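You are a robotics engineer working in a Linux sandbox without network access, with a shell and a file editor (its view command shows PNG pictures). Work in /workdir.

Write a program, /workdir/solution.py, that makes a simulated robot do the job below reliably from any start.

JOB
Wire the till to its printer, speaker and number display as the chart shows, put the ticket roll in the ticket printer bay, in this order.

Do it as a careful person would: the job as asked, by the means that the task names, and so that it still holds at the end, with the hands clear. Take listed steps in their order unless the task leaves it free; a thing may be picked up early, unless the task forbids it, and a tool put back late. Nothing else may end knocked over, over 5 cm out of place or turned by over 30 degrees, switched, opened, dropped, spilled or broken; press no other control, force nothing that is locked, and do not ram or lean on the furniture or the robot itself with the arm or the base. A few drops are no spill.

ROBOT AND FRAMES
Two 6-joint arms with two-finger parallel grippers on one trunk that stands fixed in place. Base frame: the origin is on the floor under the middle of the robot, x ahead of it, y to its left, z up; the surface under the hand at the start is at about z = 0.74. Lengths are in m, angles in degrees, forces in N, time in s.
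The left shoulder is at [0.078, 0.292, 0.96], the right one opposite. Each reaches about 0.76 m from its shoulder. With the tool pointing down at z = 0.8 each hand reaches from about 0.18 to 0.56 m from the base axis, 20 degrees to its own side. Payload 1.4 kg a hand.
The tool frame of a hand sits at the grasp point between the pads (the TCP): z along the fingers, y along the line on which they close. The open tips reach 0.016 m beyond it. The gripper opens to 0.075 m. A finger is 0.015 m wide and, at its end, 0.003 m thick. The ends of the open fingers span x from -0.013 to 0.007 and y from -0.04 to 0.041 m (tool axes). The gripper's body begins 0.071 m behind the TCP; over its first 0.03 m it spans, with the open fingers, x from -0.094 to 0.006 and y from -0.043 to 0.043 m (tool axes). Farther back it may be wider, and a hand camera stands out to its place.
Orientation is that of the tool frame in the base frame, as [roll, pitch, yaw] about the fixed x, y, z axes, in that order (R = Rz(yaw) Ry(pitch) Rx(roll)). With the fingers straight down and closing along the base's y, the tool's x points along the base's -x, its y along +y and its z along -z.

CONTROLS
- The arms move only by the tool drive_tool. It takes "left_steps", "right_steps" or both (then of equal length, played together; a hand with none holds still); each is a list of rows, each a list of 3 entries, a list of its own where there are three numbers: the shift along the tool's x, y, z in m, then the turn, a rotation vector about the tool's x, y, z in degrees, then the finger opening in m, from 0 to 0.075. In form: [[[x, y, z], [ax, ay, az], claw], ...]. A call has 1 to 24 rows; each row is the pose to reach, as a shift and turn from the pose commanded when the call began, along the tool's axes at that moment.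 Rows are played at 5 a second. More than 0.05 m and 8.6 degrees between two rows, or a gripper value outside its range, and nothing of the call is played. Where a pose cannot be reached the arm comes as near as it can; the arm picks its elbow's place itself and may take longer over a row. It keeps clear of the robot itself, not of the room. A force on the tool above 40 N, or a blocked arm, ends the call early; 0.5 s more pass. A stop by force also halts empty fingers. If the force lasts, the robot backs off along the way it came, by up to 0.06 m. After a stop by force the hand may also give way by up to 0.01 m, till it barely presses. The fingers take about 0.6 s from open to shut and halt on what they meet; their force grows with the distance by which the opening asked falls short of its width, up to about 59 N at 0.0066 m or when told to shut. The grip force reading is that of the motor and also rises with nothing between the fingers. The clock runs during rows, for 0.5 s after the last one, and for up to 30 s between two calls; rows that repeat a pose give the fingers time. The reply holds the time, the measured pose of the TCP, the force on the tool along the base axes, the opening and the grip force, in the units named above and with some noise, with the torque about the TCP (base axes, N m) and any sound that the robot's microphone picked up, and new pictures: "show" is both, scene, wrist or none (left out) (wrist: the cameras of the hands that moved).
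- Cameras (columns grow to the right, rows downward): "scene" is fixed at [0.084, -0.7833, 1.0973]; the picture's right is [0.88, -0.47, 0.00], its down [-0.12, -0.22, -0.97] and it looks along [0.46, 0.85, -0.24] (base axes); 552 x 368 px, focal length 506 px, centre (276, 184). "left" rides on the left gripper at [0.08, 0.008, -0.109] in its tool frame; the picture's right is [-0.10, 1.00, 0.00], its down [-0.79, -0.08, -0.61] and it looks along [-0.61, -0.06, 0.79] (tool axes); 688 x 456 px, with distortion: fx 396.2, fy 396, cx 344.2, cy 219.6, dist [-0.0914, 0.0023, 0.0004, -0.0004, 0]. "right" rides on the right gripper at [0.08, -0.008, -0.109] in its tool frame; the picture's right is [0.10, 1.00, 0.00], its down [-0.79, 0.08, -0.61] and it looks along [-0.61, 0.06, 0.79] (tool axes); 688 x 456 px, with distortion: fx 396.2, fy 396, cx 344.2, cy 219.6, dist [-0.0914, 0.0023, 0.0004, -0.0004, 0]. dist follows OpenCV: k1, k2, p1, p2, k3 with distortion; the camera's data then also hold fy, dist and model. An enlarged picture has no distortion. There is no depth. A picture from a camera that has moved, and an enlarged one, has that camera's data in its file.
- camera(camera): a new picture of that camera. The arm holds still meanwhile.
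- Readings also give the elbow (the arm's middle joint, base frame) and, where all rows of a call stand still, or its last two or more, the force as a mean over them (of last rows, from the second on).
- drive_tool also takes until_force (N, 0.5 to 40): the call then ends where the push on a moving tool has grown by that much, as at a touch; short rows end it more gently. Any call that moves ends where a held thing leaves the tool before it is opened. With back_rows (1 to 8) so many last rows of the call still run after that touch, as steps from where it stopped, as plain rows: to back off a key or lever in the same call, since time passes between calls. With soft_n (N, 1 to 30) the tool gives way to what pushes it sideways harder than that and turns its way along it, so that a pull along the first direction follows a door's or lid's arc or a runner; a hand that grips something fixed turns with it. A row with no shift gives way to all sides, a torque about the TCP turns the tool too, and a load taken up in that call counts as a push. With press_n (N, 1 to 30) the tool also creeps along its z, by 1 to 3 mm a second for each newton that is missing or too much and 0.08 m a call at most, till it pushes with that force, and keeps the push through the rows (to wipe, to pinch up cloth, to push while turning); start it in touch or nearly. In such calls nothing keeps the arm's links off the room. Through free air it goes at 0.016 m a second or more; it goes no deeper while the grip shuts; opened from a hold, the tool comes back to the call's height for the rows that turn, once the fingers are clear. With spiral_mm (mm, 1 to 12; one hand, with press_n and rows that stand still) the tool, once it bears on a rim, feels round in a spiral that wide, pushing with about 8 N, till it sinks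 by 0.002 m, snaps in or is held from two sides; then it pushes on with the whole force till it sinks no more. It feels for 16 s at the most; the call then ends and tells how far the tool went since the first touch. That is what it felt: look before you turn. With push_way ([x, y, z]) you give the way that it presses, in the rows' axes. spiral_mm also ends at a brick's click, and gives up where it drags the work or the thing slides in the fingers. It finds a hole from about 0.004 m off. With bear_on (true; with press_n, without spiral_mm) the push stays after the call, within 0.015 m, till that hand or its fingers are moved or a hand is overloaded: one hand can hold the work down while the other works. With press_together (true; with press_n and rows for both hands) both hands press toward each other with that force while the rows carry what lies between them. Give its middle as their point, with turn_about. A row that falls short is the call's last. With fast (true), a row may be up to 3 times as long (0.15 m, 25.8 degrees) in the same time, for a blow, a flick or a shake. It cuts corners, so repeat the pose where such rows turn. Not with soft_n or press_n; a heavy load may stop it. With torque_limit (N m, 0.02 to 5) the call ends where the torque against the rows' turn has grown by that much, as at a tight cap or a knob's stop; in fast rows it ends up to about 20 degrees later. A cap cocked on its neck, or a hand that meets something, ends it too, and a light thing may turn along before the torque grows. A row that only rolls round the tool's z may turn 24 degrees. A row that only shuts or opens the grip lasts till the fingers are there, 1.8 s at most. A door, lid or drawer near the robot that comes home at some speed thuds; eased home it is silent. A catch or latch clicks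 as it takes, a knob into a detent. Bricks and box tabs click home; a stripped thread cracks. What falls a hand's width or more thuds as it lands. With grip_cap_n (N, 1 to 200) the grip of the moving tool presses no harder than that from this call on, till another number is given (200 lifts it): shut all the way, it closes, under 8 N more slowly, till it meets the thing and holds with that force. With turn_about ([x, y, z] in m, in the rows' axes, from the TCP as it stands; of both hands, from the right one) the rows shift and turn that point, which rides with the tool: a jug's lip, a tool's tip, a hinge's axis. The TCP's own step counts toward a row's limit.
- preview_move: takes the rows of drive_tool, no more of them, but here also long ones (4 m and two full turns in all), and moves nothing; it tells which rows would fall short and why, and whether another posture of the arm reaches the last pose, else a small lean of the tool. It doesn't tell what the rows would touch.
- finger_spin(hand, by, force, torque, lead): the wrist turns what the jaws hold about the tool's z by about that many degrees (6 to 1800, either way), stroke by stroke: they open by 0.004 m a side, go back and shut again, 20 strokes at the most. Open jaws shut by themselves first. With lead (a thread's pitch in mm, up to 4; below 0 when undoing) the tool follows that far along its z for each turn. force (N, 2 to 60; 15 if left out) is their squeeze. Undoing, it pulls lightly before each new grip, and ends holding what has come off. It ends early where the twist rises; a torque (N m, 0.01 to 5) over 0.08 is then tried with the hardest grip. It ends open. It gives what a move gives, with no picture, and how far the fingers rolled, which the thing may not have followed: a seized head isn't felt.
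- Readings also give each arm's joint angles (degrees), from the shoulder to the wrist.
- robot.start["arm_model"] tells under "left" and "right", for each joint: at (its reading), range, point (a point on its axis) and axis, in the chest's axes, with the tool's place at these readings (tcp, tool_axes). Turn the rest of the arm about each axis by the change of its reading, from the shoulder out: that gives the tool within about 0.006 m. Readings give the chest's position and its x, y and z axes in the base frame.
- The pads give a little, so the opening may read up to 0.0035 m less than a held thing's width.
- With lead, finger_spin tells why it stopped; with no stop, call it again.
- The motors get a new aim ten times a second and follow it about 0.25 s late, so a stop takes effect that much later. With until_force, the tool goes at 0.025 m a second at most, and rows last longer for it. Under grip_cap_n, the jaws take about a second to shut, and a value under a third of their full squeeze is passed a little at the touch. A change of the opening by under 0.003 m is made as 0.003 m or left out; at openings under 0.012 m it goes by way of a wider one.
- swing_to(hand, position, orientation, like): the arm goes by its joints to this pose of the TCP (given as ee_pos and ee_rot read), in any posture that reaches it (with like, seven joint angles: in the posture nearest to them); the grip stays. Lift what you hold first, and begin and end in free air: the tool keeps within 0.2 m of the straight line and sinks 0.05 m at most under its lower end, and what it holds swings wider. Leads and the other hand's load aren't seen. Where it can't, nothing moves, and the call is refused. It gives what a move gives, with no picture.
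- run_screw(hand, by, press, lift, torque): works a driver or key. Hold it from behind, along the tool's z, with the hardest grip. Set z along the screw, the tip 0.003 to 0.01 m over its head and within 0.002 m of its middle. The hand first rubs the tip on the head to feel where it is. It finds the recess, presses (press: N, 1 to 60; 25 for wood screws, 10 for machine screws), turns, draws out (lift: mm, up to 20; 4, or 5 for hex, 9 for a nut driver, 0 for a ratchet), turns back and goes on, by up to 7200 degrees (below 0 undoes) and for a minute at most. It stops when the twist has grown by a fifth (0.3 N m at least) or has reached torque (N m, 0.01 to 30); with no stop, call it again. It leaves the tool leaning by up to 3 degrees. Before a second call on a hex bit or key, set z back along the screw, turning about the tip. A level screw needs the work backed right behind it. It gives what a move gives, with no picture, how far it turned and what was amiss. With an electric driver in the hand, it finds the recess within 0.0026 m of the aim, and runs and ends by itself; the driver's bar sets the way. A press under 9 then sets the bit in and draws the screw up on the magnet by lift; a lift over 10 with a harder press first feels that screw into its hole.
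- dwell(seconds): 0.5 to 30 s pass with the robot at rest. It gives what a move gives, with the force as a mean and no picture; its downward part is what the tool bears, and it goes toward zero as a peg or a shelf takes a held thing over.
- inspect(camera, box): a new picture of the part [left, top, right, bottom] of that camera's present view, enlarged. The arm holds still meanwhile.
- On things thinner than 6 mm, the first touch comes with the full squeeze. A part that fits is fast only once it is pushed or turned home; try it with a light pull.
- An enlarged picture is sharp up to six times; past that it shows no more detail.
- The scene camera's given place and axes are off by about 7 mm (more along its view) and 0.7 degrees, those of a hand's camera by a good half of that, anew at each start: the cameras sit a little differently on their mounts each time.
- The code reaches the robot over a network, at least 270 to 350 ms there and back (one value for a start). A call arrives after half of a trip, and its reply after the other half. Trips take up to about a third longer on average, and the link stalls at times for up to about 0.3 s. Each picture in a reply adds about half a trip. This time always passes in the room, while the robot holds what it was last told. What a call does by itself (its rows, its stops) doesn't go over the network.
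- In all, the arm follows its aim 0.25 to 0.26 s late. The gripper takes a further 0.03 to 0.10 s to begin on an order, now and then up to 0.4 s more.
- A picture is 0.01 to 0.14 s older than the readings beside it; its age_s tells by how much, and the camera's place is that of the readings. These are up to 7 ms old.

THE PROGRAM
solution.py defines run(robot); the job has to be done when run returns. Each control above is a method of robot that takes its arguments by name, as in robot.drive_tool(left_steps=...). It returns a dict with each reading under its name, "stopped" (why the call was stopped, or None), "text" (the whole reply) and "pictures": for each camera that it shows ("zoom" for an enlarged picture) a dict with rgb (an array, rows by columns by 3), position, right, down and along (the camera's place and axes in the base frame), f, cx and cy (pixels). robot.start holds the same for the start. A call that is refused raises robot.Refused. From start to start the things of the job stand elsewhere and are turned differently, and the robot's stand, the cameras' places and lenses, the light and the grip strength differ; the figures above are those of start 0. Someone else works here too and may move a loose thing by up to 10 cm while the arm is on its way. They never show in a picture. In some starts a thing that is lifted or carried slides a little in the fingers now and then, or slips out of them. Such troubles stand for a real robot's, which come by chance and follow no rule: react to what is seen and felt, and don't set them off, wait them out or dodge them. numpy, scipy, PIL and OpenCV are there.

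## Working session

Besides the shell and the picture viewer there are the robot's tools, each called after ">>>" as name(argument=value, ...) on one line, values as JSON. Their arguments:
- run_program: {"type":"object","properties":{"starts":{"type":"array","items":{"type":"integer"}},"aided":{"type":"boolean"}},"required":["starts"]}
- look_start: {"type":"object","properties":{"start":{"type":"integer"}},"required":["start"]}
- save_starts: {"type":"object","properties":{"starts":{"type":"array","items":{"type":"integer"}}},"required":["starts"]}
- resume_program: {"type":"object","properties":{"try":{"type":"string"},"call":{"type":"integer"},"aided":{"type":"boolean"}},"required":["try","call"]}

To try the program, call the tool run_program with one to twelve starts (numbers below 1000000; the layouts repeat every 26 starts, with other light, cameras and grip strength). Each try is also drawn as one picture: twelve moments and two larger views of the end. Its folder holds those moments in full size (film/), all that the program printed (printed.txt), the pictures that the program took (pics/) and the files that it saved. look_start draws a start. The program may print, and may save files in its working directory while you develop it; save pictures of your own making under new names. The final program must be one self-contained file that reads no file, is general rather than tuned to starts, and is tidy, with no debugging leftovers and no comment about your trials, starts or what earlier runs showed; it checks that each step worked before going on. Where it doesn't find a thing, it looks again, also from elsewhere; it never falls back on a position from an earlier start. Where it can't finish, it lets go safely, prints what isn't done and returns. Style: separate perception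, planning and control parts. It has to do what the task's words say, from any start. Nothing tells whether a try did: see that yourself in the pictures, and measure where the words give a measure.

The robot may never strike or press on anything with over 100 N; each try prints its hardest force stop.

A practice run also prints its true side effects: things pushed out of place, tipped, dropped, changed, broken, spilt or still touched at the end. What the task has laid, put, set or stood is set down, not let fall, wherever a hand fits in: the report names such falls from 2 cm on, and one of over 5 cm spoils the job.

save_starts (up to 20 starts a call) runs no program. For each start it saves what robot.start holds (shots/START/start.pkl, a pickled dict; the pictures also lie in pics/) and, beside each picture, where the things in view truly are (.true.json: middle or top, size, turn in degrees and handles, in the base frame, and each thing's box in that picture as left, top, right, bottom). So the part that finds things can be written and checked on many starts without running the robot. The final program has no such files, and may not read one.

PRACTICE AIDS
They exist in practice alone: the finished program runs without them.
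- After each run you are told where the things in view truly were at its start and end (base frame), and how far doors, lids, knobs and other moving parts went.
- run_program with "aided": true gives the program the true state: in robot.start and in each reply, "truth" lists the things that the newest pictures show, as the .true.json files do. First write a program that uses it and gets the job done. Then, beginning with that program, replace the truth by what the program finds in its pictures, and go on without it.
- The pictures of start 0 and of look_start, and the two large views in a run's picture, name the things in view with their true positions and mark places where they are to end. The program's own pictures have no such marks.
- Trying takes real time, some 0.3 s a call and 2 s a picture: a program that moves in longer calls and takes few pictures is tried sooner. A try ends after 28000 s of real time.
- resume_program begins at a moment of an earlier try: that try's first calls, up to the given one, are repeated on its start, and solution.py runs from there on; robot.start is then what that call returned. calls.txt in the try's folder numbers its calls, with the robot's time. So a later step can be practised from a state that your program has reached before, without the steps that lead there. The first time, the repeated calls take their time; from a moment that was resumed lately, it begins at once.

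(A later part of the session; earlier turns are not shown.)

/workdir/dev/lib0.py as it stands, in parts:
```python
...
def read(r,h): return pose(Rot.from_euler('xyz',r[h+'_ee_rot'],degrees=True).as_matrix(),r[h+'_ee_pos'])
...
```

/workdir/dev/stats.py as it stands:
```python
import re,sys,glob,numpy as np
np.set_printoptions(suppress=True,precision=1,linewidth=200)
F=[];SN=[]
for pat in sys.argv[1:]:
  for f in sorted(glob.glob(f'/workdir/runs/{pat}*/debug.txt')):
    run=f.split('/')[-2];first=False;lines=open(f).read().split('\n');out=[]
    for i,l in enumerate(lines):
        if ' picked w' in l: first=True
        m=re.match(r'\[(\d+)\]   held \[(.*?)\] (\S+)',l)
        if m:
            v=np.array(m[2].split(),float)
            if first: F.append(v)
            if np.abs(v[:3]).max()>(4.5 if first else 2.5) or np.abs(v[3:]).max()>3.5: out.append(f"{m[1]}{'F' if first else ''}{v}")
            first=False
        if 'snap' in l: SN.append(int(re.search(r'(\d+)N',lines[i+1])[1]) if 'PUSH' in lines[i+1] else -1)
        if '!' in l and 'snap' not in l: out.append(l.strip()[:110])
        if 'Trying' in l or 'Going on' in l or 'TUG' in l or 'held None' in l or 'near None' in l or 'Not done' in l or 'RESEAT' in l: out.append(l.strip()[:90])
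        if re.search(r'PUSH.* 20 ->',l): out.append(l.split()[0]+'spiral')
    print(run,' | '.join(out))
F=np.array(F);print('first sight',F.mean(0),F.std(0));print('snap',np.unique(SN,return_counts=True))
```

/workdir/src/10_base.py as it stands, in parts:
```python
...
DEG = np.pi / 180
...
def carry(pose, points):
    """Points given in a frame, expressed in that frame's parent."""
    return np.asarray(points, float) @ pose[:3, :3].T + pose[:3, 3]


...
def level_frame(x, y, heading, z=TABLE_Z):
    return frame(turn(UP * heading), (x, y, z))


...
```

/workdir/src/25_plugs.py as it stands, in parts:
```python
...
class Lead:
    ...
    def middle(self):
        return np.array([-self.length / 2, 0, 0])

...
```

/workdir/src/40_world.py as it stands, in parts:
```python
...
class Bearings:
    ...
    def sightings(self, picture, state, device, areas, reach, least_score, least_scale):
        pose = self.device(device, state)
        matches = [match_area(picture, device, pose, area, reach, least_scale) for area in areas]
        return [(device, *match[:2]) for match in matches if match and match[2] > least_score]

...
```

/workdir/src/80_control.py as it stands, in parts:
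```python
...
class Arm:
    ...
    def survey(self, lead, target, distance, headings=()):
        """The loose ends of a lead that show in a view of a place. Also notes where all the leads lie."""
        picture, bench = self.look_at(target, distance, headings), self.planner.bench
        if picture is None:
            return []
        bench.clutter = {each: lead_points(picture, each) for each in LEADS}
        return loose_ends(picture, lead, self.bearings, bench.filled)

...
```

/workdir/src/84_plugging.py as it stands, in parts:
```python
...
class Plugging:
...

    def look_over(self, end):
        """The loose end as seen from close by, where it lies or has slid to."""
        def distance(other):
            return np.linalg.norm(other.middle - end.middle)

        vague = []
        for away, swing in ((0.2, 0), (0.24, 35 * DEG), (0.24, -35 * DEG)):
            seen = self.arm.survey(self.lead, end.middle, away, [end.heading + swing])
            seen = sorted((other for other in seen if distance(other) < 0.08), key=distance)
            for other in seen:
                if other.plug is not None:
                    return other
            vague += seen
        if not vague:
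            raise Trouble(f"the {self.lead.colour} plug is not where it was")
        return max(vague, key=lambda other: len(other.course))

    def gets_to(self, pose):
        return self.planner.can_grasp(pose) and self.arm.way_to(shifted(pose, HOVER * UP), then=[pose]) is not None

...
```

```bash
cd /workdir; cat src/70_planning.py src/80_control.py
```

```text
# ======================================================================================
# Planning
# ======================================================================================

PLUG_OPENING = 0.034
HOVER = 0.04
OVER_BAY = BAY_DEPTH + 0.012
BACK_OFF = np.array([0, 0, -0.05, 0, 0, 0])


@lru_cache(maxsize=None)
def hand_points(opening):
    """Points on the outside of the fingers, the gripper, the wrist and the camera, in the tool frame."""
    corners = np.array(FINGER_PROFILE)
    profile = np.vstack([np.linspace(a, b, 4, endpoint=False) for a, b in zip(corners, corners[1:])])
    thickness = np.interp(profile[:, 1], (-0.05, 0.016), (0.03, 0.003))
    fingers = [np.c_[profile[:, 0], side * (opening / 2 + outer * thickness), profile[:, 1]]
               for side in (-1, 1) for outer in (0, 1)]
    blocks = [np.array(list(itertools.product(*[np.linspace(*box[i:i + 2], 4) for i in (0, 2, 4)])))
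              for box in HAND_BLOCKS]
    return np.vstack(fingers + blocks)


def plug_grip(tilt):
    """The hand in the frame of a plug that it holds by the back of the body, the fingertips low on its sides."""
    axes = tool_axes(0, tilt)
    tip = finger_end(1, 0)[:4] @ axes.T
    nose = np.interp(tilt, (0, 45 * DEG), (10 * MM, 15.5 * MM))
    return frame(axes, (-nose - tip[:, 0].max(), 0, -3.3 * MM - tip[:, 2].min()))


def lead_grip(tilt):
    """The hand in a frame on a lying cable, with the fingertips on the table."""
    axes = tool_axes(0, tilt)
    tip = finger_end(1, 0)[:4] @ axes.T
    return frame(axes, (-tip[:, 0].mean(), 0, -2.5 * MM - tip[:, 2].min()))


def side_grip(tilt):
    """The hand in the frame of the roll, which it holds by the flat sides, just short of the core."""
    return frame(tool_axes(0, tilt)) @ frame(None, (-1 * MM, 0, -21 * MM))


def girth_grip(tilt):
    """The hand in the frame of the roll, which it holds across its girth."""
    return frame(tool_axes(np.pi / 2, tilt), (0, -0.01 * np.sin(tilt), 0)) @ frame(None, (4 * MM, 0, -3 * MM))


def from_both_ends(kind, middle=np.zeros(3)):
    """Grips of a kind at several tilts, then the same turned round about a point."""
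    grips = [kind(tilt * DEG) for tilt in (15, 0, 30, -15, 45)]
    return grips + [frame(turn(UP * np.pi), 2 * middle) @ grip for grip in grips]


def best_first(choices):
    """The things of (cost, thing) pairs, the cheapest first."""
    return [thing for _, thing in sorted(choices, key=lambda choice: choice[0])]


def between(start, end, stride=0.04, swing=7.5 * DEG):
    """Poses in even steps from start (left out) to end."""
    step = gap(start, end)
    count = int(max(np.linalg.norm(step[:3]) / stride, np.linalg.norm(step[3:]) / swing)) + 1
    return [nudged(start, step * k / count) for k in range(1, count + 1)]


def through(start, corners, stride=0.04, swing=7.5 * DEG):
    return [pose for a, b in zip([start, *corners], corners) for pose in between(a, b, stride, swing)]


@dataclass
class Bench:
    """What both hands know of the table: the filled ports, points on the leads, the roll and its holder."""
    filled: set = field(default_factory=set)
    clutter: dict = field(default_factory=dict)
    roll: np.ndarray = None
    holder: np.ndarray = None

    def lead_points(self, but=None):
        return np.vstack([np.full((1, 3), 9.0), *(points for lead, points in self.clutter.items() if lead != but)])


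class Planner:
    """Judges poses and finds ways for one hand."""

    def __init__(self, bearings, bench):
        self.bearings, self.kinematics, self.bench = bearings, bearings.kinematics, bench

    def room(self, points):
        """Distance of the points from the devices and from the other things that stand about."""
        things = [(self.bearings.socket(port), port.lead.box) for port in self.bench.filled]
        if self.bench.roll is not None:
            things.append((self.bench.roll, ROLL_BOX))
        others = [box_distance(carry(inverse(pose), points), box).min() for pose, box in things]
        return min([self.bearings.clearance(points).min(), *others])

    def hand_room(self, pose, opening):
        return self.room(carry(pose, hand_points(round(opening, 3))))

    def joints(self, pose, near=None):
        """The joint readings that bring the hand truly to the pose, or None."""
        errors = self.bearings.joint_errors()
        near = self.bearings.joints if near is None else near
        joints = self.kinematics.solve(inverse(self.bearings.slip) @ pose, near + errors)
        if joints is None or self.kinematics.room(joints - errors) < 0.5 * DEG:
            return None
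        return joints - errors

    def azimuth(self, point):
        """The heading from the shoulder to a point."""
        return np.arctan2(*(point[:2] - self.kinematics.points[0, :2])[::-1])

    def reaches(self, pose):
        """Whether the arm gets to the pose with some room left in each joint."""
        seed = np.r_[self.azimuth(pose[:3, 3]) * self.kinematics.axes[0, 2], np.radians([30, 100, 20, 90, 0])]
        joints = self.joints(pose, seed)
        return joints is not None and self.kinematics.room(joints) > 3 * DEG and joints[2] > 25 * DEG

    def path(self, poses):
        """The joint readings as the arm goes through the poses, or None if it cannot."""
        path = [self.bearings.joints]
        for pose in poses:
            path.append(self.joints(pose, path[-1]))
            if path[-1] is None or np.abs(path[-1] - path[-2]).max() > 40 * DEG:
                return None
        return path[1:]

    def routes(self, goal, outside):
        """Corner poses of free ways to the goal for a hand with these outside points, the shortest first."""
        start = self.bearings.tool()

        def margins(pose):
            points = carry(pose, outside)
            return np.array([self.room(points), points[:, 2].min() - TABLE_Z])

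        if margins(goal)[0] <= 0:
            return
        needed = np.minimum(0.02, np.minimum(margins(start), margins(goal)) - 2 * MM)
        back, low = -self.bearings.device("till")[:3, 0], min(start[2, 3], goal[2, 3])
        detours = itertools.product((0.0, 0.03, 0.06, 0.1, 0.16, 0.22), (0.0, 0.03, 0.07, -0.05, -0.1))
        for lift, retreat in sorted(detours, key=np.linalg.norm):
            vias = [shifted(end, back * retreat + UP * max(low + lift - end[2, 3], 0)) for end in (start, goal)]
            corners = [via for via, end in zip(vias, (start, goal)) if not np.allclose(via, end)] + [goal]
            if all((margins(pose) > needed).all() for pose in through(start, corners, 0.015)) \
                    and self.path(through(start, corners)):
                yield corners

    def views(self, target, distance, headings=()):
        """Poses that show a point in the part of the picture that the fingers leave free."""
        row = heading_of(self.bearings.device("till"))
        for tilt, heading in itertools.product((10, -8, 25, -22, 38), (*headings, row, self.azimuth(target))):
            axes = tool_axes(heading, tilt * DEG)
            pose = frame(axes, target - axes @ (CAMERA_AT + distance * FREE_SIGHT))
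            if self.hand_room(pose, OPEN) > 0.02 and self.reaches(pose) \
                    and not self.bearings.hides(carry(pose, CAMERA_AT), target):
                yield pose

    def face_views(self, port, back, height, tilt, side=0.0):
        """Poses that show a socket's label between the open fingers."""
        foot = self.bearings.socket(port) @ frame(None, (0, side, 0))
        foot[2, 3] = TABLE_Z
        for swing, nearer in itertools.product((0, 25, -25, 45, -45), (0, 0.03)):
            pose = foot @ frame(turn(UP * swing * DEG)) @ frame(tool_axes(0, tilt), (nearer - back, 0, height))
            if self.hand_room(pose, OPEN) > 0.012 and self.reaches(pose):
                yield pose

    def plugging_tilts(self, port):
        """The tilts with which the hand can bring a plug right home in the port, the handiest first."""
        socket = self.bearings.socket(port)
        for tilt in np.array([44, 40, 36, 48, 52]) * DEG:
            home = socket @ plug_grip(tilt)
            if self.hand_room(home, port.lead.width) > 8 * MM and self.reaches(home) \
                    and self.reaches(shifted(home, -0.035 * socket[:3, 0])):
                yield tilt

    def can_grasp(self, pose):
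        return (self.hand_room(pose, PLUG_OPENING) > 8 * MM and self.reaches(pose)
                and self.reaches(shifted(pose, HOVER * UP)))

    def can_take_roll(self, pose):
        return (carry(pose, hand_points(OPEN))[:, 2].min() > TABLE_Z + 6 * MM and self.hand_room(pose, OPEN) > 4 * MM
                and self.reaches(pose) and self.reaches(nudged(pose, BACK_OFF)))

    def roll_grips(self, roll, kind):
        """Grips of a kind on the roll, those with room to spare and an easy posture first."""
        grips = []
        for half_turn, tilt in itertools.product((0, np.pi), np.array([20, 5, 35, -10, 50, 55, 60]) * DEG):
            grip = frame(turn(UP * half_turn)) @ kind(tilt)
            pose = roll @ grip
            if self.can_take_roll(pose):
                skew = wrapped(np.arctan2(-pose[0, 1], pose[1, 1]) - self.azimuth(roll[:3, 3]))
                grips.append((abs(skew) + abs(tilt - 20 * DEG) - 100 * min(self.hand_room(pose, OPEN), 0.015), grip))
        return best_first(grips)

    def roll_spots(self):
        """Poses in which to stand the roll on a free part of the table, the freest first."""
        printer, spots = self.bearings.device("printer"), []
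        for back, side in itertools.product((0.1, 0.15, 0.2), (0.06, 0.11, 0.16, 0.21)):
            place = carry(printer, (-back, side, ROLL_RADIUS))
            free = min(np.linalg.norm((self.bench.lead_points() - place)[:, :2], axis=1).min(),
                       np.linalg.norm(self.bench.holder[:3, 3] - place) - 0.04)
            reach = np.linalg.norm((place - self.kinematics.points[0])[:2])
            for skew in np.array([0, 40, -40, 65, -65, 90, -90, 180, 140, -140, 115, -115]) * DEG:
                spot = level_frame(*place[:2], self.azimuth(place) + skew, place[2])
                spots.append((abs(np.sin(skew)) + 15 * abs(reach - 0.4) - 100 * min(free, 0.055), spot))
        return best_first(spots)

    def loading_tilts(self):
        """The tilts with which the hand can lower the roll into the bay."""
        for tilt in np.array([25, 35, 45, 55, 62]) * DEG:
            pose = self.bearings.seat() @ side_grip(tilt)
            if self.reaches(pose) and self.reaches(shifted(pose, (OVER_BAY + 0.005) * UP)):
                yield tilt

    def staging_spots(self, port, tail):
        """Poses in which to lay a plug before its port, with so much cable running straight back from it.

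        Those straight ahead and clear of the other leads come first. None draws the cable taut.
        """
        lead, socket = port.lead, self.bearings.socket(port)
        socket[2, 3] = TABLE_Z + lead.height / 2
        anchors = [carry(self.bearings.socket(other), (-lead.length - 0.02, 0, 0))
                   for other in self.bench.filled if other.lead == lead]
        others, box, spots = self.bench.lead_points(but=lead), (lead.box[0] - 0.03, *lead.box[1:]), []
        for back, side, swing in itertools.product((0.07, 0.1, 0.13, 0.17), (0, 0.03, -0.03, 0.06, -0.06),
                                                   (0, 30, -30, 70, -70)):
            spot = socket @ frame(turn(UP * swing * DEG), (-back, side, 0))
            spans = [np.linalg.norm(carry(spot, (-lead.length - tail, 0, 0)) - anchor) for anchor in anchors]
            if sum(spans) + tail + 0.035 < lead.cable:
                free = box_distance(carry(inverse(spot), others), box).min()
                spots.append((back + abs(side) + abs(swing) / 200 - 12 * min(free, 0.02), spot))
        return best_first(spots)

    def cable_holds(self, lead, course):
        """The places of a cable's course that lie clear of the other leads, the best to draw it by first."""
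        others = self.bench.lead_points(but=lead)
        holds = [(np.linalg.norm(others - place[:3, 3], axis=1).min(), distance, place) for distance, place in course]
        return best_first((distance - 4 * min(free, 0.03), (distance, place)) for free, distance, place in holds
                          if free > 0.016)

    def parkings(self):
        """Poses high up beside the shoulder, out of the other arm's way."""
        shoulder = self.kinematics.points[0]
        for height, swing, reach in itertools.product((0.25, 0.21), (25, 45, 10), (0.28, 0.34)):
            heading = np.sign(shoulder[1]) * swing * DEG
            pose = frame(tool_axes(heading, 15 * DEG), carry(level_frame(*shoulder[:2], heading), (reach, 0, height)))
            if self.reaches(pose):
                yield pose


# ======================================================================================
# Control
# ======================================================================================

class Trouble(Exception):
    """A step did not work."""


class Hopeless(Trouble):
    """A step is not worth trying again with the same hand."""


# N m for each radian by which a joint trails its command.
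STIFFNESS = np.array([300.0, 300.0, 300.0, 13.0, 13.0, 13.0])


class Arm:
    """Moves one hand, in true poses, and looks through its camera."""

    def __init__(self, robot, hand, row, bench):
        self.robot, self.hand = robot, hand
        self.kinematics = Kinematics(robot.start, hand)
        self.bearings = Bearings(self.kinematics, row)
        self.planner = Planner(self.bearings, bench)
        self.opening, self.cargo, self.reply = OPEN, np.zeros((0, 3)), None
        self.note(robot.start)
        self.aim, self.moves_since_stop = self.bearings.read, np.inf
        self.lens = self.take_in(robot.start["pictures"][hand])
        self.lens_on_tool = inverse(self.bearings.read) @ self.lens.read_pose

    def call(self, control, **arguments):
        try:
            return getattr(self.robot, control)(**arguments)
        except self.robot.Refused as refusal:
            raise Trouble(f"the robot refused: {refusal}") from refusal

    def note(self, reply):
        self.reply = reply
        axes = Rotation.from_euler("xyz", self.reading("ee_rot"), degrees=True).as_matrix()
        joints = np.radians(self.reading("joint angles"))[self.kinematics.moving]
        self.bearings.note_reading(frame(axes, self.reading("ee_pos")), joints)

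    def reading(self, name):
        return self.reply[f"{self.hand}_{name}"]

    @property
    def pose(self):
        return self.bearings.tool()

    def rows(self, aims):
        steps = [gap(self.aim, aim) for aim in aims]
        return {f"{self.hand}_steps": [[s[:3].tolist(), np.degrees(s[3:]).tolist(), self.opening] for s in steps]}

    def aim_for(self, joints):
        return self.bearings.slip @ self.kinematics.chain(joints)[0]

    def lag(self):
        """How far each joint trails its command."""
        joints = self.kinematics.solve(inverse(self.bearings.slip) @ self.aim, self.bearings.joints)
        return np.zeros(6) if joints is None else joints - self.bearings.joints

    def strained(self):
        """Whether the hand is farther from its command than friction accounts for."""
        return np.linalg.norm(gap(self.bearings.read, self.aim) * (1, 1, 1, 0.2, 0.2, 0.2)) > 8 * MM

    def play(self, aims, **options):
        """Commands these poses, as they would read, one a row."""
        aims = through(self.aim, aims, 0.048, 8.3 * DEG)
        for first in range(0, len(aims), 24):
            part = aims[first:first + 24]
            self.note(self.call("drive_tool", **self.rows(part), **options))
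            self.aim = part[-1]
            hitch = self.reply["stopped"] or ("out of reach" in self.reply["text"] and "it fell short")
            if hitch:
                self.note(self.call("dwell", seconds=1.0))
                self.aim, self.moves_since_stop = self.bearings.read, 0
                raise Trouble(f"the {self.hand} arm did not get there: {hitch}")

    def follow(self, corners, stride=0.04):
        """Goes through the poses in straight lines.

        A stop leaves the robot's own command known only roughly; it is averaged from where the next moves end.
        """
        path = self.planner.path(through(self.pose, corners, stride))
        if path is None:
            raise Trouble(f"the {self.hand} arm cannot reach")
        lag = 0.0 if self.strained() else 0.5 * self.lag()
        self.play([self.aim_for(joints + lag) for joints in path + path[-1:]])
        self.moves_since_stop += 1
        self.aim = nudged(self.aim, gap(self.aim, self.bearings.read) / self.moves_since_stop)

    def way_to(self, goal, then=()):
        """Corner poses of a free way to the goal from which the arm can go on through further poses; or None."""
        outside = np.vstack([hand_points(round(self.reading("width"), 3)), self.cargo])
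        for corners in itertools.islice(self.planner.routes(goal, outside), 3):
            path = self.planner.path(through(self.pose, [*corners, *then]))
            if path is None:
                continue
            picked = np.unique(np.linspace(0, len(path) - 1, 16).round().astype(int))
            verdict = self.call("preview_move", **self.rows([self.aim_for(path[i]) for i in picked]))["text"]
            if "fall short" not in verdict:
                return corners
            if "no clear posture" in verdict:
                break
        return None

    def go(self, goal, stride=0.04):
        corners = self.way_to(goal)
        if corners is None:
            raise Trouble(f"no free way for the {self.hand} hand")
        self.follow(corners, stride)

    def go_to_any(self, goals):
        """Goes to the first of the poses that has a free way. Tells whether there was one."""
        corners = next(filter(None, map(self.way_to, itertools.islice(goals, 8))), None)
        if corners:
            self.follow(corners)
        return bool(corners)

    def press(self, poses, point, force):
        """Goes through the poses, bearing with a force (base axes) at a point of the hand.

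        The joints are springs, so each is commanded beyond its place by as much as its share of the
        force bends it. The hand then keeps its place and its tilt while it pushes.
        """
        path = self.planner.path(poses)
        if path is None:
            raise Trouble(f"the {self.hand} arm cannot reach")
        force = force @ poses[0][:3, :3]
        bend = np.r_[force, np.cross(point, force)] @ self.kinematics.motion(path[0])[1] / STIFFNESS
        ramp = np.linspace(self.bearings.joints + self.lag(), path[0] + bend, 5)[1:-1]
        self.play([self.aim_for(joints) for joints in (*ramp, *np.add(path + path[-1:], bend))])

    def park(self):
        goals = list(self.planner.parkings())
        if all(np.linalg.norm(goal[:3, 3] - self.pose[:3, 3]) > 0.04 for goal in goals) and not self.go_to_any(goals):
            raise Trouble(f"the {self.hand} hand has no way to its resting place")

    def heard(self, sound):
        return any(line.startswith("heard") and sound in line for line in self.reply["text"].splitlines())

    def set_fingers(self, opening, **options):
        if opening != self.opening:
            self.opening = opening
            self.play([self.aim] * 3, **options)

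    def look(self):
        self.play([self.aim], show="wrist")
        return self.take_in(self.reply["pictures"][self.hand])

    def look_closely(self, point, times=3.0):
        """An enlarged picture round a point."""
        half = self.lens.size / times / 2
        pixel = self.lens.pixels(point, self.bearings.mounted(self.lens_on_tool))
        middle = np.clip(pixel, half, self.lens.size - half)
        box = np.round(np.r_[middle - half, middle + half]).astype(int).tolist()
        return self.take_in(self.call("inspect", camera=self.hand, box=box)["pictures"]["zoom"])

    def look_at(self, target, distance, headings=()):
        """A picture of a place on the table, or None if the hand cannot get a view of it."""
        if not self.go_to_any(self.planner.views(target, distance, headings)):
            return None
        self.set_fingers(OPEN)
        return self.look()

    def makes_out(self, port, *station):
        """Whether the hand gets to such a view of a port and sees the marks of its device there."""
        return self.go_to_any(self.planner.face_views(port, *station)) \
            and sum(mark[0] == port.device for mark in self.look().marks) >= 5

    def study(self, port):
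        """Measures where a port's device stands, from close by."""
        device, bearings = port.device, self.bearings
        self.set_fingers(OPEN)
        for side in (0, 0, 0.04, -0.04, 0.09, -0.09):
            known = device in bearings.studied or self.makes_out(port, 0.14, 0.1, 10 * DEG, side)
            if (known or device in bearings.found) and self.makes_out(port, 0.1, 0.07, 35 * DEG, side / 4):
                bearings.studied.add(device)
                return self.find_fingertips()
            bearings.forget(device)
        raise Trouble(f"the {self.hand} hand cannot make out the {device}")

    def find_fingertips(self):
        """Makes sure that the camera has seen both fingertips, by holding them before the light till."""
        for height, lead in itertools.product((0.09, 0.1), LEADS):
            if len(self.bearings.tips_seen) < 2 \
                    and self.go_to_any(self.planner.face_views(Port("till", lead), 0.09, height, 35 * DEG)):
                self.look()

    def survey(self, lead, target, distance, headings=()):
        """The loose ends of a lead that show in a view of a place. Also notes where all the leads lie."""
        picture, bench = self.look_at(target, distance, headings), self.planner.bench
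        if picture is None:
            return []
        bench.clutter = {each: lead_points(picture, each) for each in LEADS}
        return loose_ends(picture, lead, self.bearings, bench.filled)

    def take_in(self, data):
        picture = Picture(data)
        picture.marks = self.bearings.observe(picture, self.reading("width"))
        return picture
```

```bash
cd /workdir; cat src/86_loading.py src/90_job.py; cat dev/logger.py; cat dev/build.sh dev/dbg.sh dev/mv.sh dev/t_ends.py
```

```text
class Loading:
    """One hand's work on the ticket roll."""

    def __init__(self, arm):
        self.arm, self.planner, self.bearings = arm, arm.planner, arm.bearings
        self.held = None

    def holding(self):
        span = ROLL_WIDTH if abs(self.held[1, 1]) > 0.7 else 2 * ROLL_RADIUS
        return self.arm.opening == 0 and -5 * MM < self.arm.reading("width") - span < 2 * MM

    def see(self, picture, roll, spread):
        return roll_near(picture, self.bearings, self.arm.reading("width"), [roll], spread)

    def free_grip(self, roll, grips):
        """The first of the grips that the hand has a way to, or None."""
        return next((g for g in grips if self.arm.way_to(nudged(roll @ g, BACK_OFF), then=[roll @ g])), None)

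    def pick(self, roll, grip):
        """Closes in on the roll by sight, grips it and lifts it."""
        arm = self.arm
        arm.go(nudged(roll @ grip, BACK_OFF))
        for look, share in enumerate((0.4, 0.0, 0.0)):
            seen = self.see(arm.look(), roll, ROLL_SPREAD if on_its_rim(roll) else FALLEN_SPREAD)
            if seen is not None:
                roll = levelled(seen) if on_its_rim(roll) else frame(roll[:3, :3], seen[:3, 3])
            elif look == 0:
                raise Trouble("the roll is not before the fingers")
            if np.linalg.norm(gap(arm.pose, roll @ grip)[:3]) < 2.5 * MM:
                break
            arm.follow([nudged(roll @ grip, share * BACK_OFF)], 0.02)
        self.held = inverse(grip)
        self.held[::2, 3] = carry(inverse(arm.pose), roll[:3, 3])[::2]
        arm.set_fingers(0.0)
        if not self.holding():
            raise Trouble("the fingers did not close on the roll")
        self.planner.bench.roll, arm.cargo = None, carry(self.held, ROLL_RIMS)
        arm.follow([shifted(arm.pose, 0.025 * UP)], 0.01)

    def release(self):
        self.arm.set_fingers(OPEN)
        self.held, self.arm.cargo = None, np.zeros((0, 3))
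        self.arm.follow([shifted(nudged(self.arm.pose, 0.6 * BACK_OFF), 0.015 * UP)], 0.015)

    def spots_for(self, grip):
        """Poses in which the hand can stand the roll with this grip, and then take it by its sides."""
        return (spot for spot in self.planner.roll_spots()
                if self.planner.can_take_roll(spot @ grip) and self.planner.roll_grips(spot, side_grip))

    def stand_aside(self):
        """Stands the held roll on the table."""
        arm = self.arm
        for spot in self.spots_for(inverse(self.held)):
            pose = spot @ inverse(self.held)
            if arm.way_to(shifted(pose, HOVER * UP), then=[pose]):
                arm.go(shifted(pose, HOVER * UP), 0.025)
                arm.follow([shifted(pose, -2 * MM * UP)], 0.008)
                self.release()
                self.planner.bench.roll = spot
                return
        raise Trouble("there is no place to stand the roll")

    def restand(self, roll):
        """Stands a roll whose sides the hand cannot take in a better place."""
        spins = np.arange(0, 360, 30) * DEG if abs(roll[2, 1]) > 0.9 else [0]
        for pose in (nudged(roll, (0, 0, 0, 0, spin, 0)) for spin in spins):
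            grips = self.planner.roll_grips(pose, girth_grip)
            grip = self.free_grip(pose, (grip for grip in grips if next(self.spots_for(grip), None) is not None))
            if grip is not None:
                self.pick(pose, grip)
                return self.stand_aside()
        raise Trouble(f"the {self.arm.hand} hand cannot take the roll")

    def sight(self):
        """Looks at the roll in the fingers, and at what shows of the printer's labels past it."""
        arm = self.arm
        picture = arm.look()
        if not self.holding():
            raise Trouble("the roll has left the fingers")
        self.bearings.read_bay(picture)
        roll = self.see(picture, arm.pose @ frame(None, self.held[:3, 3]), HELD_ROLL_SPREAD)
        if roll is not None:
            self.held[::2, 3] = carry(inverse(arm.pose), roll[:3, 3])[::2]

    def hand_at(self, tilt, place):
        """The hand's pose with the roll at this place in the frame of its seat."""
        return self.bearings.seat() @ frame(tool_axes(0, tilt), place) @ frame(None, -self.held[:3, 3])

    def place(self):
        """Where the roll is in the frame of its seat."""
        return carry(inverse(self.bearings.seat()) @ self.arm.pose, self.held[:3, 3])

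    def before_bay(self, tilt):
        """The hand's pose, level with the roll over the bay, from which the printer's label shows below the roll."""
        over, printer = self.hand_at(tilt, (0, 0, OVER_BAY)), self.bearings.device("printer")
        ahead, _, height = carry(inverse(printer) @ over, CAMERA_AT)
        return shifted(over, -printer[:3, 0] * (ahead + (height - LABEL_V * MM) * np.tan(tilt + 15 * DEG)))

    def line_up(self, tilt, side):
        for _ in range(3):
            self.arm.follow([self.hand_at(tilt, (0, side, OVER_BAY))], 0.02)
            self.sight()
            if np.linalg.norm(self.place()[:2] - (0, side)) < 1.5 * MM:
                return

    def lower(self):
        """Takes the roll to the bay and sets it down there, trying to either side if it meets a wall."""
        arm, inside = self.arm, BAY_DEPTH - 0.012
        tilt = next((t for t in self.planner.loading_tilts() if arm.way_to(
            self.before_bay(t), then=[self.hand_at(t, (0, 0, height)) for height in (OVER_BAY, 0)])), None)
        if tilt is None:
            raise Trouble(f"the {arm.hand} hand cannot reach the bay")
        arm.go(self.before_bay(tilt), 0.025)
        self.sight()
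        for side in np.array([0, 0, 3.5, -3.5, 7, -7]) * MM:
            self.line_up(tilt, side)
            arm.follow([self.hand_at(tilt, (0, side, inside))], 0.006)
            if self.place()[2] < inside + 4.5 * MM:
                arm.follow([self.hand_at(tilt, (0, side, -2 * MM))], 0.005)
                if self.place()[2] < 5 * MM:
                    self.planner.bench.roll = self.bearings.seat()
                    return self.release()
        raise Trouble("the roll does not go down into the bay")

    def load(self, roll):
        """Puts the roll in the bay, or else where it can be taken better."""
        self.arm.set_fingers(OPEN)
        grip = self.free_grip(roll, self.planner.roll_grips(roll, side_grip))
        if grip is None:
            return self.restand(roll)
        self.pick(roll, grip)
        self.lower()

    def let_go(self):
        """After trouble: stands the roll on the table if it is still held, and lifts the hand."""
        if self.held is not None and self.holding():
            self.arm.follow([shifted(self.arm.pose, UP * max(OVER_BAY - self.place()[2], 0))], 0.015)
            self.stand_aside()
        else:
            self.release()


# ======================================================================================
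# The job
# ======================================================================================

def if_possible(action):
    """Does something that the job can go on without."""
    try:
        action()
    except Trouble as trouble:
        print(f"Going on, though {trouble}.")


class Job:
    def __init__(self, robot):
        row, _ = find_row([Picture(data) for data in robot.start["pictures"].values()])
        self.bench, self.setbacks = Bench(), Counter()
        self.arms = [Arm(robot, hand, row, self.bench) for hand in HANDS]

    def use(self, arm):
        """Readies an arm for work: it learns what the other has seen, and the other makes room."""
        for other in self.arms:
            if other is not arm:
                arm.bearings.learn_from(other.bearings)
                if_possible(other.park)
        return arm

    def arm_for(self, port):
        """The arm to plug into a port: the one that faces it best, till it has failed there a few times."""
        def demerit(arm):
            socket = arm.bearings.socket(port)
            skew = abs(wrapped(heading_of(socket) - arm.planner.azimuth(socket[:3, 3])))
            return not any(arm.planner.plugging_tilts(port)), self.setbacks[arm, port] // 3, skew

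        return min(self.arms, key=demerit)

    def find_ends(self, ports):
        """As many loose ends of a lead as it has empty ports, or those that can be found."""
        lead, ends = ports[0].lead, []
        places = ((0.14, 0), (0.24, 0), (0.06, 0), (0.14, 0.15), (0.14, -0.15), (0.32, 0.1), (0.32, -0.1))
        for (back, side), port in itertools.product(places, ports):
            arm = self.use(self.arm_for(port))
            ends += arm.survey(lead, carry(arm.bearings.socket(port), (-back, side, -SOCKET_V * MM)), 0.33)
            ends.sort(key=lambda end: end.plug is None)
            ends = [end for i, end in enumerate(ends)
                    if all(np.linalg.norm(end.middle - other.middle) > 0.05 for other in ends[:i])]
            if len(ends) >= len(ports):
                break
        if not ends:
            raise Hopeless(f"no loose {lead.colour} plug is to be seen")
        return ends[:len(ports)]

    def pair_up(self, ports, ends):
        """The port to fill next and its loose end, such that the lead's ends move apart and do not cross."""
        def distance(port, end):
            return np.linalg.norm(self.arms[0].bearings.socket(port)[:3, 3] - end.middle)

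        if len(ends) < 2:
            return min(ports, key=lambda port: distance(port, ends[0])), ends[0]
        ends = min(ends, ends[::-1], key=lambda two: np.hypot(*map(distance, ports, two)))
        first = int(distance(ports[1], ends[0]) > distance(ports[0], ends[1]))
        return ports[first], ends[first]

    def wire(self, lead):
        """Plugs in both ends of a lead, and looks at them. Tells whether both are home."""
        ports = Port("till", lead), Port(lead.device, lead)
        unconfirmed = list(ports)
        while unconfirmed and all(sum(self.setbacks[arm, port] for arm in self.arms) < 12 for port in ports):
            empty = [port for port in ports if port not in self.bench.filled]
            port, work = (empty or unconfirmed)[0], None
            try:
                port, end = self.pair_up(empty, self.find_ends(empty)) if empty else (port, None)
                work = Plugging(self.use(self.arm_for(port)), port)
                if empty:
                    work.plug_in(end)
                    print(f"Plugged {port}.")
                    unconfirmed = list(ports)
                else:
                    work.confirm()
                    unconfirmed.remove(port)
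            except Trouble as trouble:
                print(f"Trying again, as {trouble}.")
                self.setbacks[self.arm_for(port), port] += 3 if isinstance(trouble, Hopeless) else 1
                if work:
                    if_possible(work.let_go)
        return not unconfirmed

    def roll_arm(self):
        return min(self.arms, key=lambda arm: (not any(arm.planner.loading_tilts()), arm.hand != "left"))

    def find_roll(self):
        """Looks for the roll, first where it was last known to be, and notes its pose."""
        arm = self.use(self.roll_arm())
        seat = arm.bearings.seat()
        last = [] if self.bench.holder is None else [arm.pose if self.bench.roll is None else self.bench.roll, seat]
        views = [((*pose[:2, 3], min(pose[2, 3], seat[2, 3])), 0.25) for pose in last]
        views += [(carry(arm.bearings.device("printer"), (-back, side, ROLL_RADIUS)), 0.34)
                  for side in (0.14, -0.1, 0.3, -0.35) for back in (0.08, -0.02, 0.18)]
        for target, distance in views:
            picture = arm.look_at(np.array(target), distance)
            for finder in (roll_on_table, roll_on_printer) if picture else ():
                roll = finder(picture, arm.bearings)
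                if roll is not None:
                    self.bench.clutter = {lead: lead_points(picture, lead) for lead in LEADS}
                    self.bench.roll, self.bench.holder = roll, self.bench.holder if last else roll
                    return roll
        raise Hopeless("the roll is not to be seen")

    def load_roll(self):
        """Puts the roll in the bay, and looks at it. Tells whether it stands there."""
        setbacks = 0
        while setbacks < 12:
            work = Loading(self.roll_arm())
            try:
                if "printer" not in self.use(work.arm).bearings.studied:
                    work.arm.study(Port("printer", LEADS[0]))
                roll = self.find_roll()
                if is_seated(roll, work.bearings):
                    return True
                setbacks += 1
                work.load(roll)
            except Trouble as trouble:
                print(f"Trying again, as {trouble}.")
                setbacks += 3 if isinstance(trouble, Hopeless) else 1
                if_possible(work.let_go)
        return False


def run(robot):
    """Does the steps in their order, then goes through them once more to see that each still holds."""
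    job = Job(robot)
    steps = [(f"wiring the till to the {lead.device}", partial(job.wire, lead)) for lead in LEADS]
    steps.append(("putting the roll in the bay", job.load_roll))
    if_possible(job.find_roll)
    undone = [name for name, _ in itertools.dropwhile(lambda step: step[1](), steps)]
    undone = undone or [name for name, step in steps if not step()]
    for arm in job.arms:
        if_possible(arm.park)
    print(f"Not done: {', '.join(undone)}." if undone else "The job is done.")

import pickle,os,time,traceback
np.set_printoptions(suppress=True,linewidth=200,precision=1)
U=np.array([MM]*3+[DEG]*3)
_dbg=open('debug.txt','w');_R=[None];_print=print
def dbg(*a):
    _print(f'[{len(_R[0].log)-1 if _R[0] else 0}]',*a,file=_dbg,flush=True)
def print(*a):
    _print(f'[{len(_R[0].log)-1}]',*a);dbg('>>>',*a)
class Logged:
    def __init__(s,robot):
        s.robot=robot;s.start=robot.start;s.Refused=robot.Refused;s.log=[robot.start];_R[0]=s;s.truth=robot.start.get('truth')
    def __getattr__(s,name):
        f=getattr(s.robot,name)
        def call(**kw):
            t0=time.time();r=f(**kw);q=dict(r);q['call']=(name,kw);q['wall']=time.time()-t0
            q['pictures']={c:dict(d,rgb=cv2.imencode('.jpg',d['rgb'],[1,97,cv2.IMWRITE_JPEG_SAMPLING_FACTOR,cv2.IMWRITE_JPEG_SAMPLING_FACTOR_444])[1]) for c,d in (r.get('pictures') or {}).items()}
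            s.log.append(q)
            if r.get('pictures'): s.truth=r.get('truth')
            t=[l for l in r['text'].split('\n') if l.startswith('heard')]
            if t or r.get('stopped'): dbg('   !',t,r.get('stopped'))
            return r
        return call
    def save(s): pickle.dump(s.log,open('log.pkl','wb'))
def bgr(P): return np.ascontiguousarray(P.rgb[...,::-1].astype(np.uint8))
def dots(im,px,col=(0,255,255),r=1):
    for p in px:
        if np.abs(p).max()<5000: cv2.circle(im,(int(round(p[0]*16)),int(round(p[1]*16))),int(r*16),col,-1,cv2.LINE_AA,4)
def draw_plug(im,P,lead,pose,col=(0,255,255),r=1):
    pts,_=plug_outline(lead,carry(inverse(pose),P.pose[:3,3]))
    dots(im,P.pixels(carry(pose,pts)),col,r)
    dots(im,P.pixels(carry(pose,[[lead.tip,0,0]])),(255,0,255),2*r)
_last=[None,None]
def snap(P,lead=None,poses=(),pts=None,r=1):
    if _last[0] is not P: _last[:]=[P,bgr(P)];P.no=len(_R[0].log)-1
    im=_last[1]
    dots(im,[m[2] for m in getattr(P,'marks',[])],(0,255,0),1.5)
    for pose in poses: draw_plug(im,P,lead,pose,r=r)
    if pts is not None: dots(im,P.pixels(pts),r=r)
    cv2.imwrite(f'v{P.no:04d}.jpg',im,[1,88])
def hook(owner,name):
    def deco(g):
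        d=globals() if owner is None else None
        f=d[name] if d else getattr(owner,name)
        def w(*a,**k): return g(f,*a,**k)
        if d: d[name]=w
        else: setattr(owner,name,w)
    return deco
def xyh(p): return '(%.0f,%.0f,%.1f,h%.0f)'%(*p[:3,3]*1000,heading_of(p)/DEG)
def true_plug(lead,near):
    T=[t for t in (_R[0].truth or []) if t['name']==lead.colour+' plug']
    if not T: return ''
    t=min(T,key=lambda t:np.linalg.norm(t['centre']-near));return f"true {t['centre']} {t['yaw']} {t['tilt']}"
@hook(Arm,'take_in')
def _(f,s,data):
    t=time.process_time();P=f(s,data);snap(P)
    dbg(f'  pic {s.hand[0]}',{d:sum(m[0]==d for m in P.marks) for d in DEVICES if any(m[0]==d for m in P.marks)},'%.1fs'%(time.process_time()-t));return P
@hook(None,'loose_ends')
def _(f,P,lead,B,filled):
    r=f(P,lead,B,filled);snap(P,lead,[e.plug for e in r if e.plug is not None],pts=np.array([e.middle for e in r]+[p[:3,3] for e in r for d,p in e.course]+[[9,9,0]]),r=0.9)
    dbg('  lying',lead.colour,[(xyh(e.plug) if e.plug is not None else 'VAGUE %.0f,%.0f'%tuple(e.middle[:2]*1000),len(e.course)) for e in r]);return r
@hook(None,'fit_plug')
def _(f,P,lead,pose,spread,*a,**k):
    r=f(P,lead,pose,spread,*a,**k)
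    P.share=r[1];P.best=max(getattr(P,'best',0),r[1]);return r
@hook(None,'plug_near')
def _(f,P,lead,pose):
    r=f(P,lead,pose);snap(P,lead,[pose if r is None else r])
    dbg('  near',None if r is None else (xyh(r),gap(pose,r)/U),'%.2f'%P.best,true_plug(lead,pose[:3,3]));return r
@hook(None,'held_plug')
def _(f,P,lead,tool,held,w):
    P.args=(lead.colour,P.pose,tool,held,w);_R[0].log[-1]['held_args']=P.args
    r=f(P,lead,tool,held,w);snap(P,lead,[tool@(held if r is None else r)])
    dbg('  held',None if r is None else gap(held,r)/U,'%.2f'%P.share);return r
@hook(Bearings,'glimpse')
def _(f,s,P,*a):
    r=f(s,P,*a);snap(P)
    if not r: dbg('  glimpse failed')
    return r
@hook(Plugging,'sight')
def _(f,s,wide):
    f(s,wide);dbg(' SIGHT',gap(s.socket,s.arm.pose@s.held@frame(None,s.lead.point))/U,true_plug(s.lead,s.arm.pose[:3,3]))
@hook(Plugging,'push')
def _(f,s,depth,force,asides=((0,0),),**k):
    try: return f(s,depth,force,asides,**k)
    finally: dbg(' PUSH %.0f %.0fN'%(depth/MM,force),np.array(asides[-1])/MM,len(asides),'->',gap(s.socket,s.arm.pose@s.held@frame(None,s.lead.point))/U,'f',np.array(s.arm.reply.get(s.arm.hand+'_mean force',s.arm.reading('force'))))
@hook(Plugging,'pick')
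def _(f,s,plug,grip):
    dbg('PICK',s.arm.hand,s.port,xyh(plug),'tilt %.0f'%(np.arcsin(grip[0,2])/DEG))
    try: return f(s,plug,grip)
    finally:
        if s.held is not None: dbg(' picked w',s.arm.reading('width'),gap(inverse(grip),s.held)/U)
@hook(Plugging,'relay')
def _(f,s,plug):
    dbg('RELAY');return f(s,plug)
@hook(Plugging,'lay_down')
def _(f,s,spot):
    dbg(' LAY',xyh(spot));return f(s,spot)
@hook(Plugging,'take_cable')
def _(f,s,place,grip):
    dbg('TUG at',xyh(place),xyh(place@grip),'tilt %.0f'%(np.arccos(-grip[2,2])/DEG));r=f(s,place,grip);dbg('  cable',gap(place,r)/U);return r
@hook(Plugging,'grasp')
def _(f,s,plug):
    f(s,plug);dbg(' grasp w',s.arm.reading('width'),'f',s.arm.reading('force'))
@hook(None,'stands_out')
def _(f,P,lead,socket):
    r=f(P,lead,socket);q,sh=max(P.fits[-3:],key=lambda t:t[1]);snap(P,lead,[q],r=.6)
    dbg('  SEATED',lead.colour,'%.2f'%sh,gap(socket,q)[:3]/MM,r if r in (None,np.inf) else '');return r
@hook(Plugging,'push_again')
def _(f,s,out):
    dbg('RESEAT',s.port,out);return f(s,out)
@hook(Arm,'study')
def _(f,s,port):
    dbg('STUDY',s.hand,port);f(s,port);B=s.bearings
    dbg(' device',xyh(B.device(port.device)),'off',B.state[B.part['offset']]/DEG,'mount',B.state[B.part['mount']]/U)
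def true_roll():
    return [(t['centre'],t['yaw'],t['tilt']) for t in (_R[0].truth or []) if t['name']=='ticket roll']
def lean(r): return 'lean %.0f'%(np.arcsin(np.clip(r[2,1],-1,1))/DEG)
for _n in ('roll_on_table','roll_on_printer'):
  @hook(None,_n)
  def _(f,P,B,_n=_n):
    P.fits=[];r=f(P,B)
    if r is not None: snap(P,pts=carry(r,roll_outline(P,r)[0]))
    dbg(' ',_n,None if r is None else (xyh(r),lean(r),gap(B.seat(),r)[:3]/MM),np.array([t[1]*100 for t in P.fits]).round(),true_roll());return r
@hook(None,'fit_outline')
def _(f,P,*a,**k):
    r=f(P,*a,**k);P.fits=getattr(P,'fits',[])+[r];return r
@hook(Loading,'see')
def _(f,s,P,pose,*a,**k):
    r=f(s,P,pose,*a,**k);q,sh=max(P.fits[-2:],key=lambda t:t[1]);snap(P,pts=carry(q,roll_outline(P,q)[0]))
    dbg('  roll near',xyh(q),gap(pose,q)/U,np.array([t[1]*100 for t in P.fits[-2:]]),true_roll());return r
@hook(Bearings,'read_bay')
def _(f,s,P):
    a=inverse(s.tool())@s.seat();r=f(s,P);snap(P);dbg('  bay',r,gap(a,inverse(s.tool())@s.seat())/U);return r
@hook(Loading,'pick')
def _(f,s,roll,grip):
    dbg('ROLL PICK',xyh(roll),lean(roll),'girth' if abs(grip[1,1])<.7 else 'side','tilt %.0f'%(np.arccos(-grip[2,2])/DEG));return f(s,roll,grip)
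@hook(Loading,'place')
def _(f,s):
    r=f(s);dbg('  roll at',r/MM,'held',s.held[:3,3]/MM,'w',s.arm.reading('width'),'f',s.arm.reading('force'),'tilt %.0f'%(np.arccos(-s.arm.pose[2,2])/DEG));return r
@hook(None,'run')
def _(f,robot):
    robot=Logged(robot);t=time.time()
    try: f(robot)
    except Exception: dbg(traceback.format_exc());raise
    finally: robot.save();print('real time %.0f cpu %.0f'%(time.time()-t,time.process_time()))
#!/bin/bash
# usage: build.sh [tail.py]
cd /workdir; cat src/*.py $@ > solution.py; python -m py_compile solution.py && wc -l solution.py
#!/bin/bash
# dbg.sh run from to
awk -v a=$2 -v b=$3 -F'[][]' '$2>=a && $2<=b' /workdir/runs/$1/debug.txt | grep -v "  pic " | cut -c1-${4:-170}
#!/bin/bash
# mv.sh run cols scale n1 n2 ...
r=$1;c=$2;s=$3;shift 3; python /workdir/dev/montage.py /workdir/dev/m0.png $c $s $(printf "/workdir/runs/$r/v%04d.jpg " $@)
exec(open('/workdir/dev/src.py').read())
run=sys.argv[1];want=set(map(int,sys.argv[3:]));lead=[l for l in LEADS if l.colour==sys.argv[2]][0];out=[]
for i,r,c,h,P,B,seen in replay(run):
    if i in want:
        t=time.time();E=loose_ends(P,lead,B[h],set());t=time.time()-t
        print(i,'%.2fs'%t,[(e.middle*1000,e.plug is not None,[round(d*100) for d,p in e.course]) for e in E],B[h].found)
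        im=bgr(P)
        for e in E:
            dots(im,P.pixels(e.middle[None]),(255,0,255),3)
            for d,p in e.course: dots(im,P.pixels(carry(p,[(0,0,0),(0.003,0,0)])),(0,255,255),1.5)
        cv2.imwrite(f'/tmp/e_{run}_{i}.jpg',im)
    if i>max(want): break
```

```bash
cd /workdir; cat dev/ed.py; python dev/stats.py 024 2>&1 | tail -40; cat > /tmp/e1.py <<'EOF'
exec(open('/workdir/dev/ed.py').read())
f='/workdir/src/84_plugging.py'
s=open(f).read()
a=s.index('    def look_over(self, end):');b=s.index('    def gets_to(self, pose):')
s=s[:a]+'''    def sightings(self, end, views):
        """What shows of a loose end, where it lies or has slid to, in views given as (behind, away, swing)."""
        def distance(other):
            return np.linalg.norm(other.middle - end.middle)

        for behind, away, swing in views:
            target = carry(level_frame(*end.middle[:2], end.heading), (-behind, 0, self.lead.height / 2))
            seen = self.arm.survey(self.lead, target, away, [end.heading + swing * DEG])
            yield from sorted((other for other in seen if distance(other) < 0.08), key=distance)

    def look_over(self, end):
        """The loose end as seen from close by, or None if its plug does not lie flat and in full view."""
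        views = (0, 0.2, 0), (0, 0.24, 35), (0, 0.24, -35)
        return next((seen for seen in self.sightings(end, views) if seen.plug is not None), None)

    def cable_holds(self, end):
        """Places at which to take the cable behind a loose end, with their distances from it."""
        for seen in self.sightings(end, ((0.05, 0.3, 0), (0.08, 0.33, 35), (0.0, 0.33, -35))):
            yield from self.planner.cable_holds(self.lead, seen.course)

'''+s[b:]
open(f,'w').write(s)
EOF
python /tmp/e1.py; grep -n "def tug" -A16 src/84_plugging.py
```

```text
def sub(f,a,b,n=1):
    f='/workdir/src/'+f if '/' not in f else f
    s=open(f).read(); assert s.count(a)>=1,(f,a); assert n==0 or s.count(a)==1,('multi',f,a); open(f,'w').write(s.replace(a,b))
def cut(f,a,b,new):
    "replace from a up to (not incl.) b; b=None: to end"
    f='/workdir/src/'+f if '/' not in f else f
    s=open(f).read(); assert s.count(a)==1,(f,a,s.count(a)); i=s.index(a); j=len(s) if b is None else s.index(b,i+1)
    open(f,'w').write(s[:i]+new+s[j:])
024_start1 
024_start11 [264]   near None 0.58 true [0.424, 0.219, 0.751] -35.0 74 | [264] >>> Trying again, as the red plug is not below the fingers. | [292]   near None 0.44 true [0.424, 0.219, 0.751] -35.0 74 | [292] >>> Trying again, as the red plug is not below the fingers. | [314]   near None 0.58 true [0.424, 0.219, 0.751] -35.0 74 | [314] >>> Trying again, as the red plug is not below the fingers. | [340]   near None 0.57 true [0.425, 0.218, 0.75] -32.0 76 | 348F[1.1 0.  3.2 0.1 6.2 0. ]
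024_start12 [168] >>> Trying again, as the right hand cannot reach the socket of the speaker. | [175] >>> Trying again, as the left hand cannot make out the speaker. | [176] >>> Going on, though the left arm cannot reach. | [180] >>> Trying again, as the left hand cannot make out the speaker. | [181] >>> Going on, though the left arm cannot reach. | [185] >>> Trying again, as the left hand cannot make out the speaker. | [186] >>> Going on, though the left arm cannot reach. | [207] >>> Trying again, as the right hand cannot make out the speaker. | [231] >>> Trying again, as the right hand cannot make out the speaker. | [255] >>> Trying again, as the right hand cannot make out the speaker. | [263] >>> Trying again, as the left hand cannot make out the speaker. | [264] >>> Going on, though the left arm cannot reach. | [268] >>> Trying again, as the left hand cannot make out the speaker. | [269] >>> Going on, though the left arm cannot reach. | [273] >>> Trying again, as the left hand cannot make out the speaker. | [274] >>> Going on, though the left arm cannot reach. | [276] >>> Not done: wiring the till to the speaker, wiring the till to the display, puttin
024_start13 [29] TUG (430,121,745.0,h-13) at (378,133,756.2,h167) tilt 15 | [100] >>> Trying again, as the blue plug cannot be brought to lie well. | [198] >>> Trying again, as the blue plug cannot be brought to lie well. | [296] >>> Trying again, as the blue plug cannot be brought to lie well. | [394] >>> Trying again, as the blue plug cannot be brought to lie well. | [492] >>> Trying again, as the blue plug cannot be brought to lie well. | [590] >>> Trying again, as the blue plug cannot be brought to lie well. | [688] >>> Trying again, as the blue plug cannot be brought to lie well. | [786] >>> Trying again, as the blue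 plug cannot be brought to lie well. | [884] >>> Trying again, as the blue plug cannot be brought to lie well. | [982] >>> Trying again, as the blue plug cannot be brought to lie well. | [1080] >>> Trying again, as the blue plug cannot be brought to lie well. | [1178] >>> Trying again, as the blue plug cannot be brought to lie well. | [1181] >>> Not done: wiring the till to the printer, wiring the till to the speaker, wirin
024_start14 38[ 4.8 -0.9 -0.   0.1 -1.5 -1. ] | 40[-4.5  1.   0.3  0.   1.3  0.9] | 253F[-6.3 -0.1 -0.5 -0.2 -0.1 -0.4]
024_start15 137F[-5.   0.2  1.2 -0.   0.1  0.3] | [262] >>> Trying again, as the red plug is not where it was. | [414] >>> Trying again, as the red plug is not where it was. | [446] >>> Trying again, as the red plug is not where it was. | [473] >>> Trying again, as the red plug is not where it was. | [495] >>> Trying again, as the red plug is not where it was. | [526] >>> Trying again, as the red plug is not where it was. | [560] >>> Trying again, as the red plug is not where it was. | [590] >>> Trying again, as no loose red plug is to be seen. | [614] >>> Trying again, as no loose red plug is to be seen. | [616] >>> Not done: wiring the till to the display, putting the roll in the bay.
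024_start18 
024_start19 254F[-4.7 -0.3 -0.8 -0.3 -0.6 -0.2]
024_start20 224F[-5.3  0.3  0.7 -0.   1.8  0. ] | [295] >>> Trying again, as the red plug is not where it was. | [343] >>> Trying again, as the red plug is not where it was. | [391] >>> Trying again, as the red plug is not where it was. | [518] >>> Trying again, as no loose red plug is to be seen. | [547] >>> Trying again, as the red plug is not where it was. | [576] >>> Trying again, as the red plug is not where it was. | [605] >>> Trying again, as the red plug is not where it was. | [630] >>> Trying again, as no loose red plug is to be seen. | [632] >>> Not done: wiring the till to the display, putting the roll in the bay.
024_start21 135F[-5.6  0.2  1.3 -0.3 -0.7 -0. ] | [135] >>> Trying again, as the green plug is held too short to go home.
024_start22 [41]spiral | [53]spiral | [65]spiral | [83]spiral | [89]    ! [] stopped in row 5 (left hand): the arm was blocked; the commanded pose is now the measured one | [90] >>> Trying again, as the left arm did not get there: stopped in row 5 (left hand): th | [220] >>> Trying again, as the right hand cannot reach the socket of the speaker. | [249] >>> Trying again, as the right hand cannot reach the socket of the speaker. | [278] >>> Trying again, as the right hand cannot reach the socket of the speaker. | [307] >>> Trying again, as the right hand cannot reach the socket of the speaker. | [311] >>> Not done: wiring the till to the speaker, wiring the till to the display, puttin
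024_start23 
first sight [-0.8  0.   0.5 -0.2 -0.1  0. ] [2.1 0.3 0.8 0.4 0.9 0.4]
snap (array([12, 15, 18, 21]), array([20, 27,  9,  1]))
127:    def tug(self, end):
128-        """Draws a plug that cannot be taken to a better place by its cable, and gives its end there."""
129-        for (distance, place), grip in itertools.product(self.planner.cable_holds(self.lead, end.course),
130-                                                         from_both_ends(lead_grip)):
131-            trailing, drawn = frame(None, (distance, 0, 3 * MM) - self.lead.middle), frame(None, (-0.03, 0, 0.02))
132-            if self.gets_to(place @ grip) and self.arm.way_to(place @ drawn @ grip):
133-                spot = self.spot_for(inverse(trailing) @ grip, distance)
134-                if spot is not None:
135-                    place = self.take_cable(place, grip)
136-                    self.grasp(place @ trailing)
137-                    self.arm.follow([place @ drawn @ grip], 0.008)
138-                    return self.lay_down(spot)
139-        raise Hopeless(f"the {self.arm.hand} hand cannot take the {self.lead.colour} plug")
140-
141-    def hand_at(self, depth, aside=(0, 0)):
142-        """The hand's pose with the plug's point so deep in the socket."""
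143-        return self.socket @ frame(None, (depth - self.lead.tip, *aside)) @ inverse(self.held)
```

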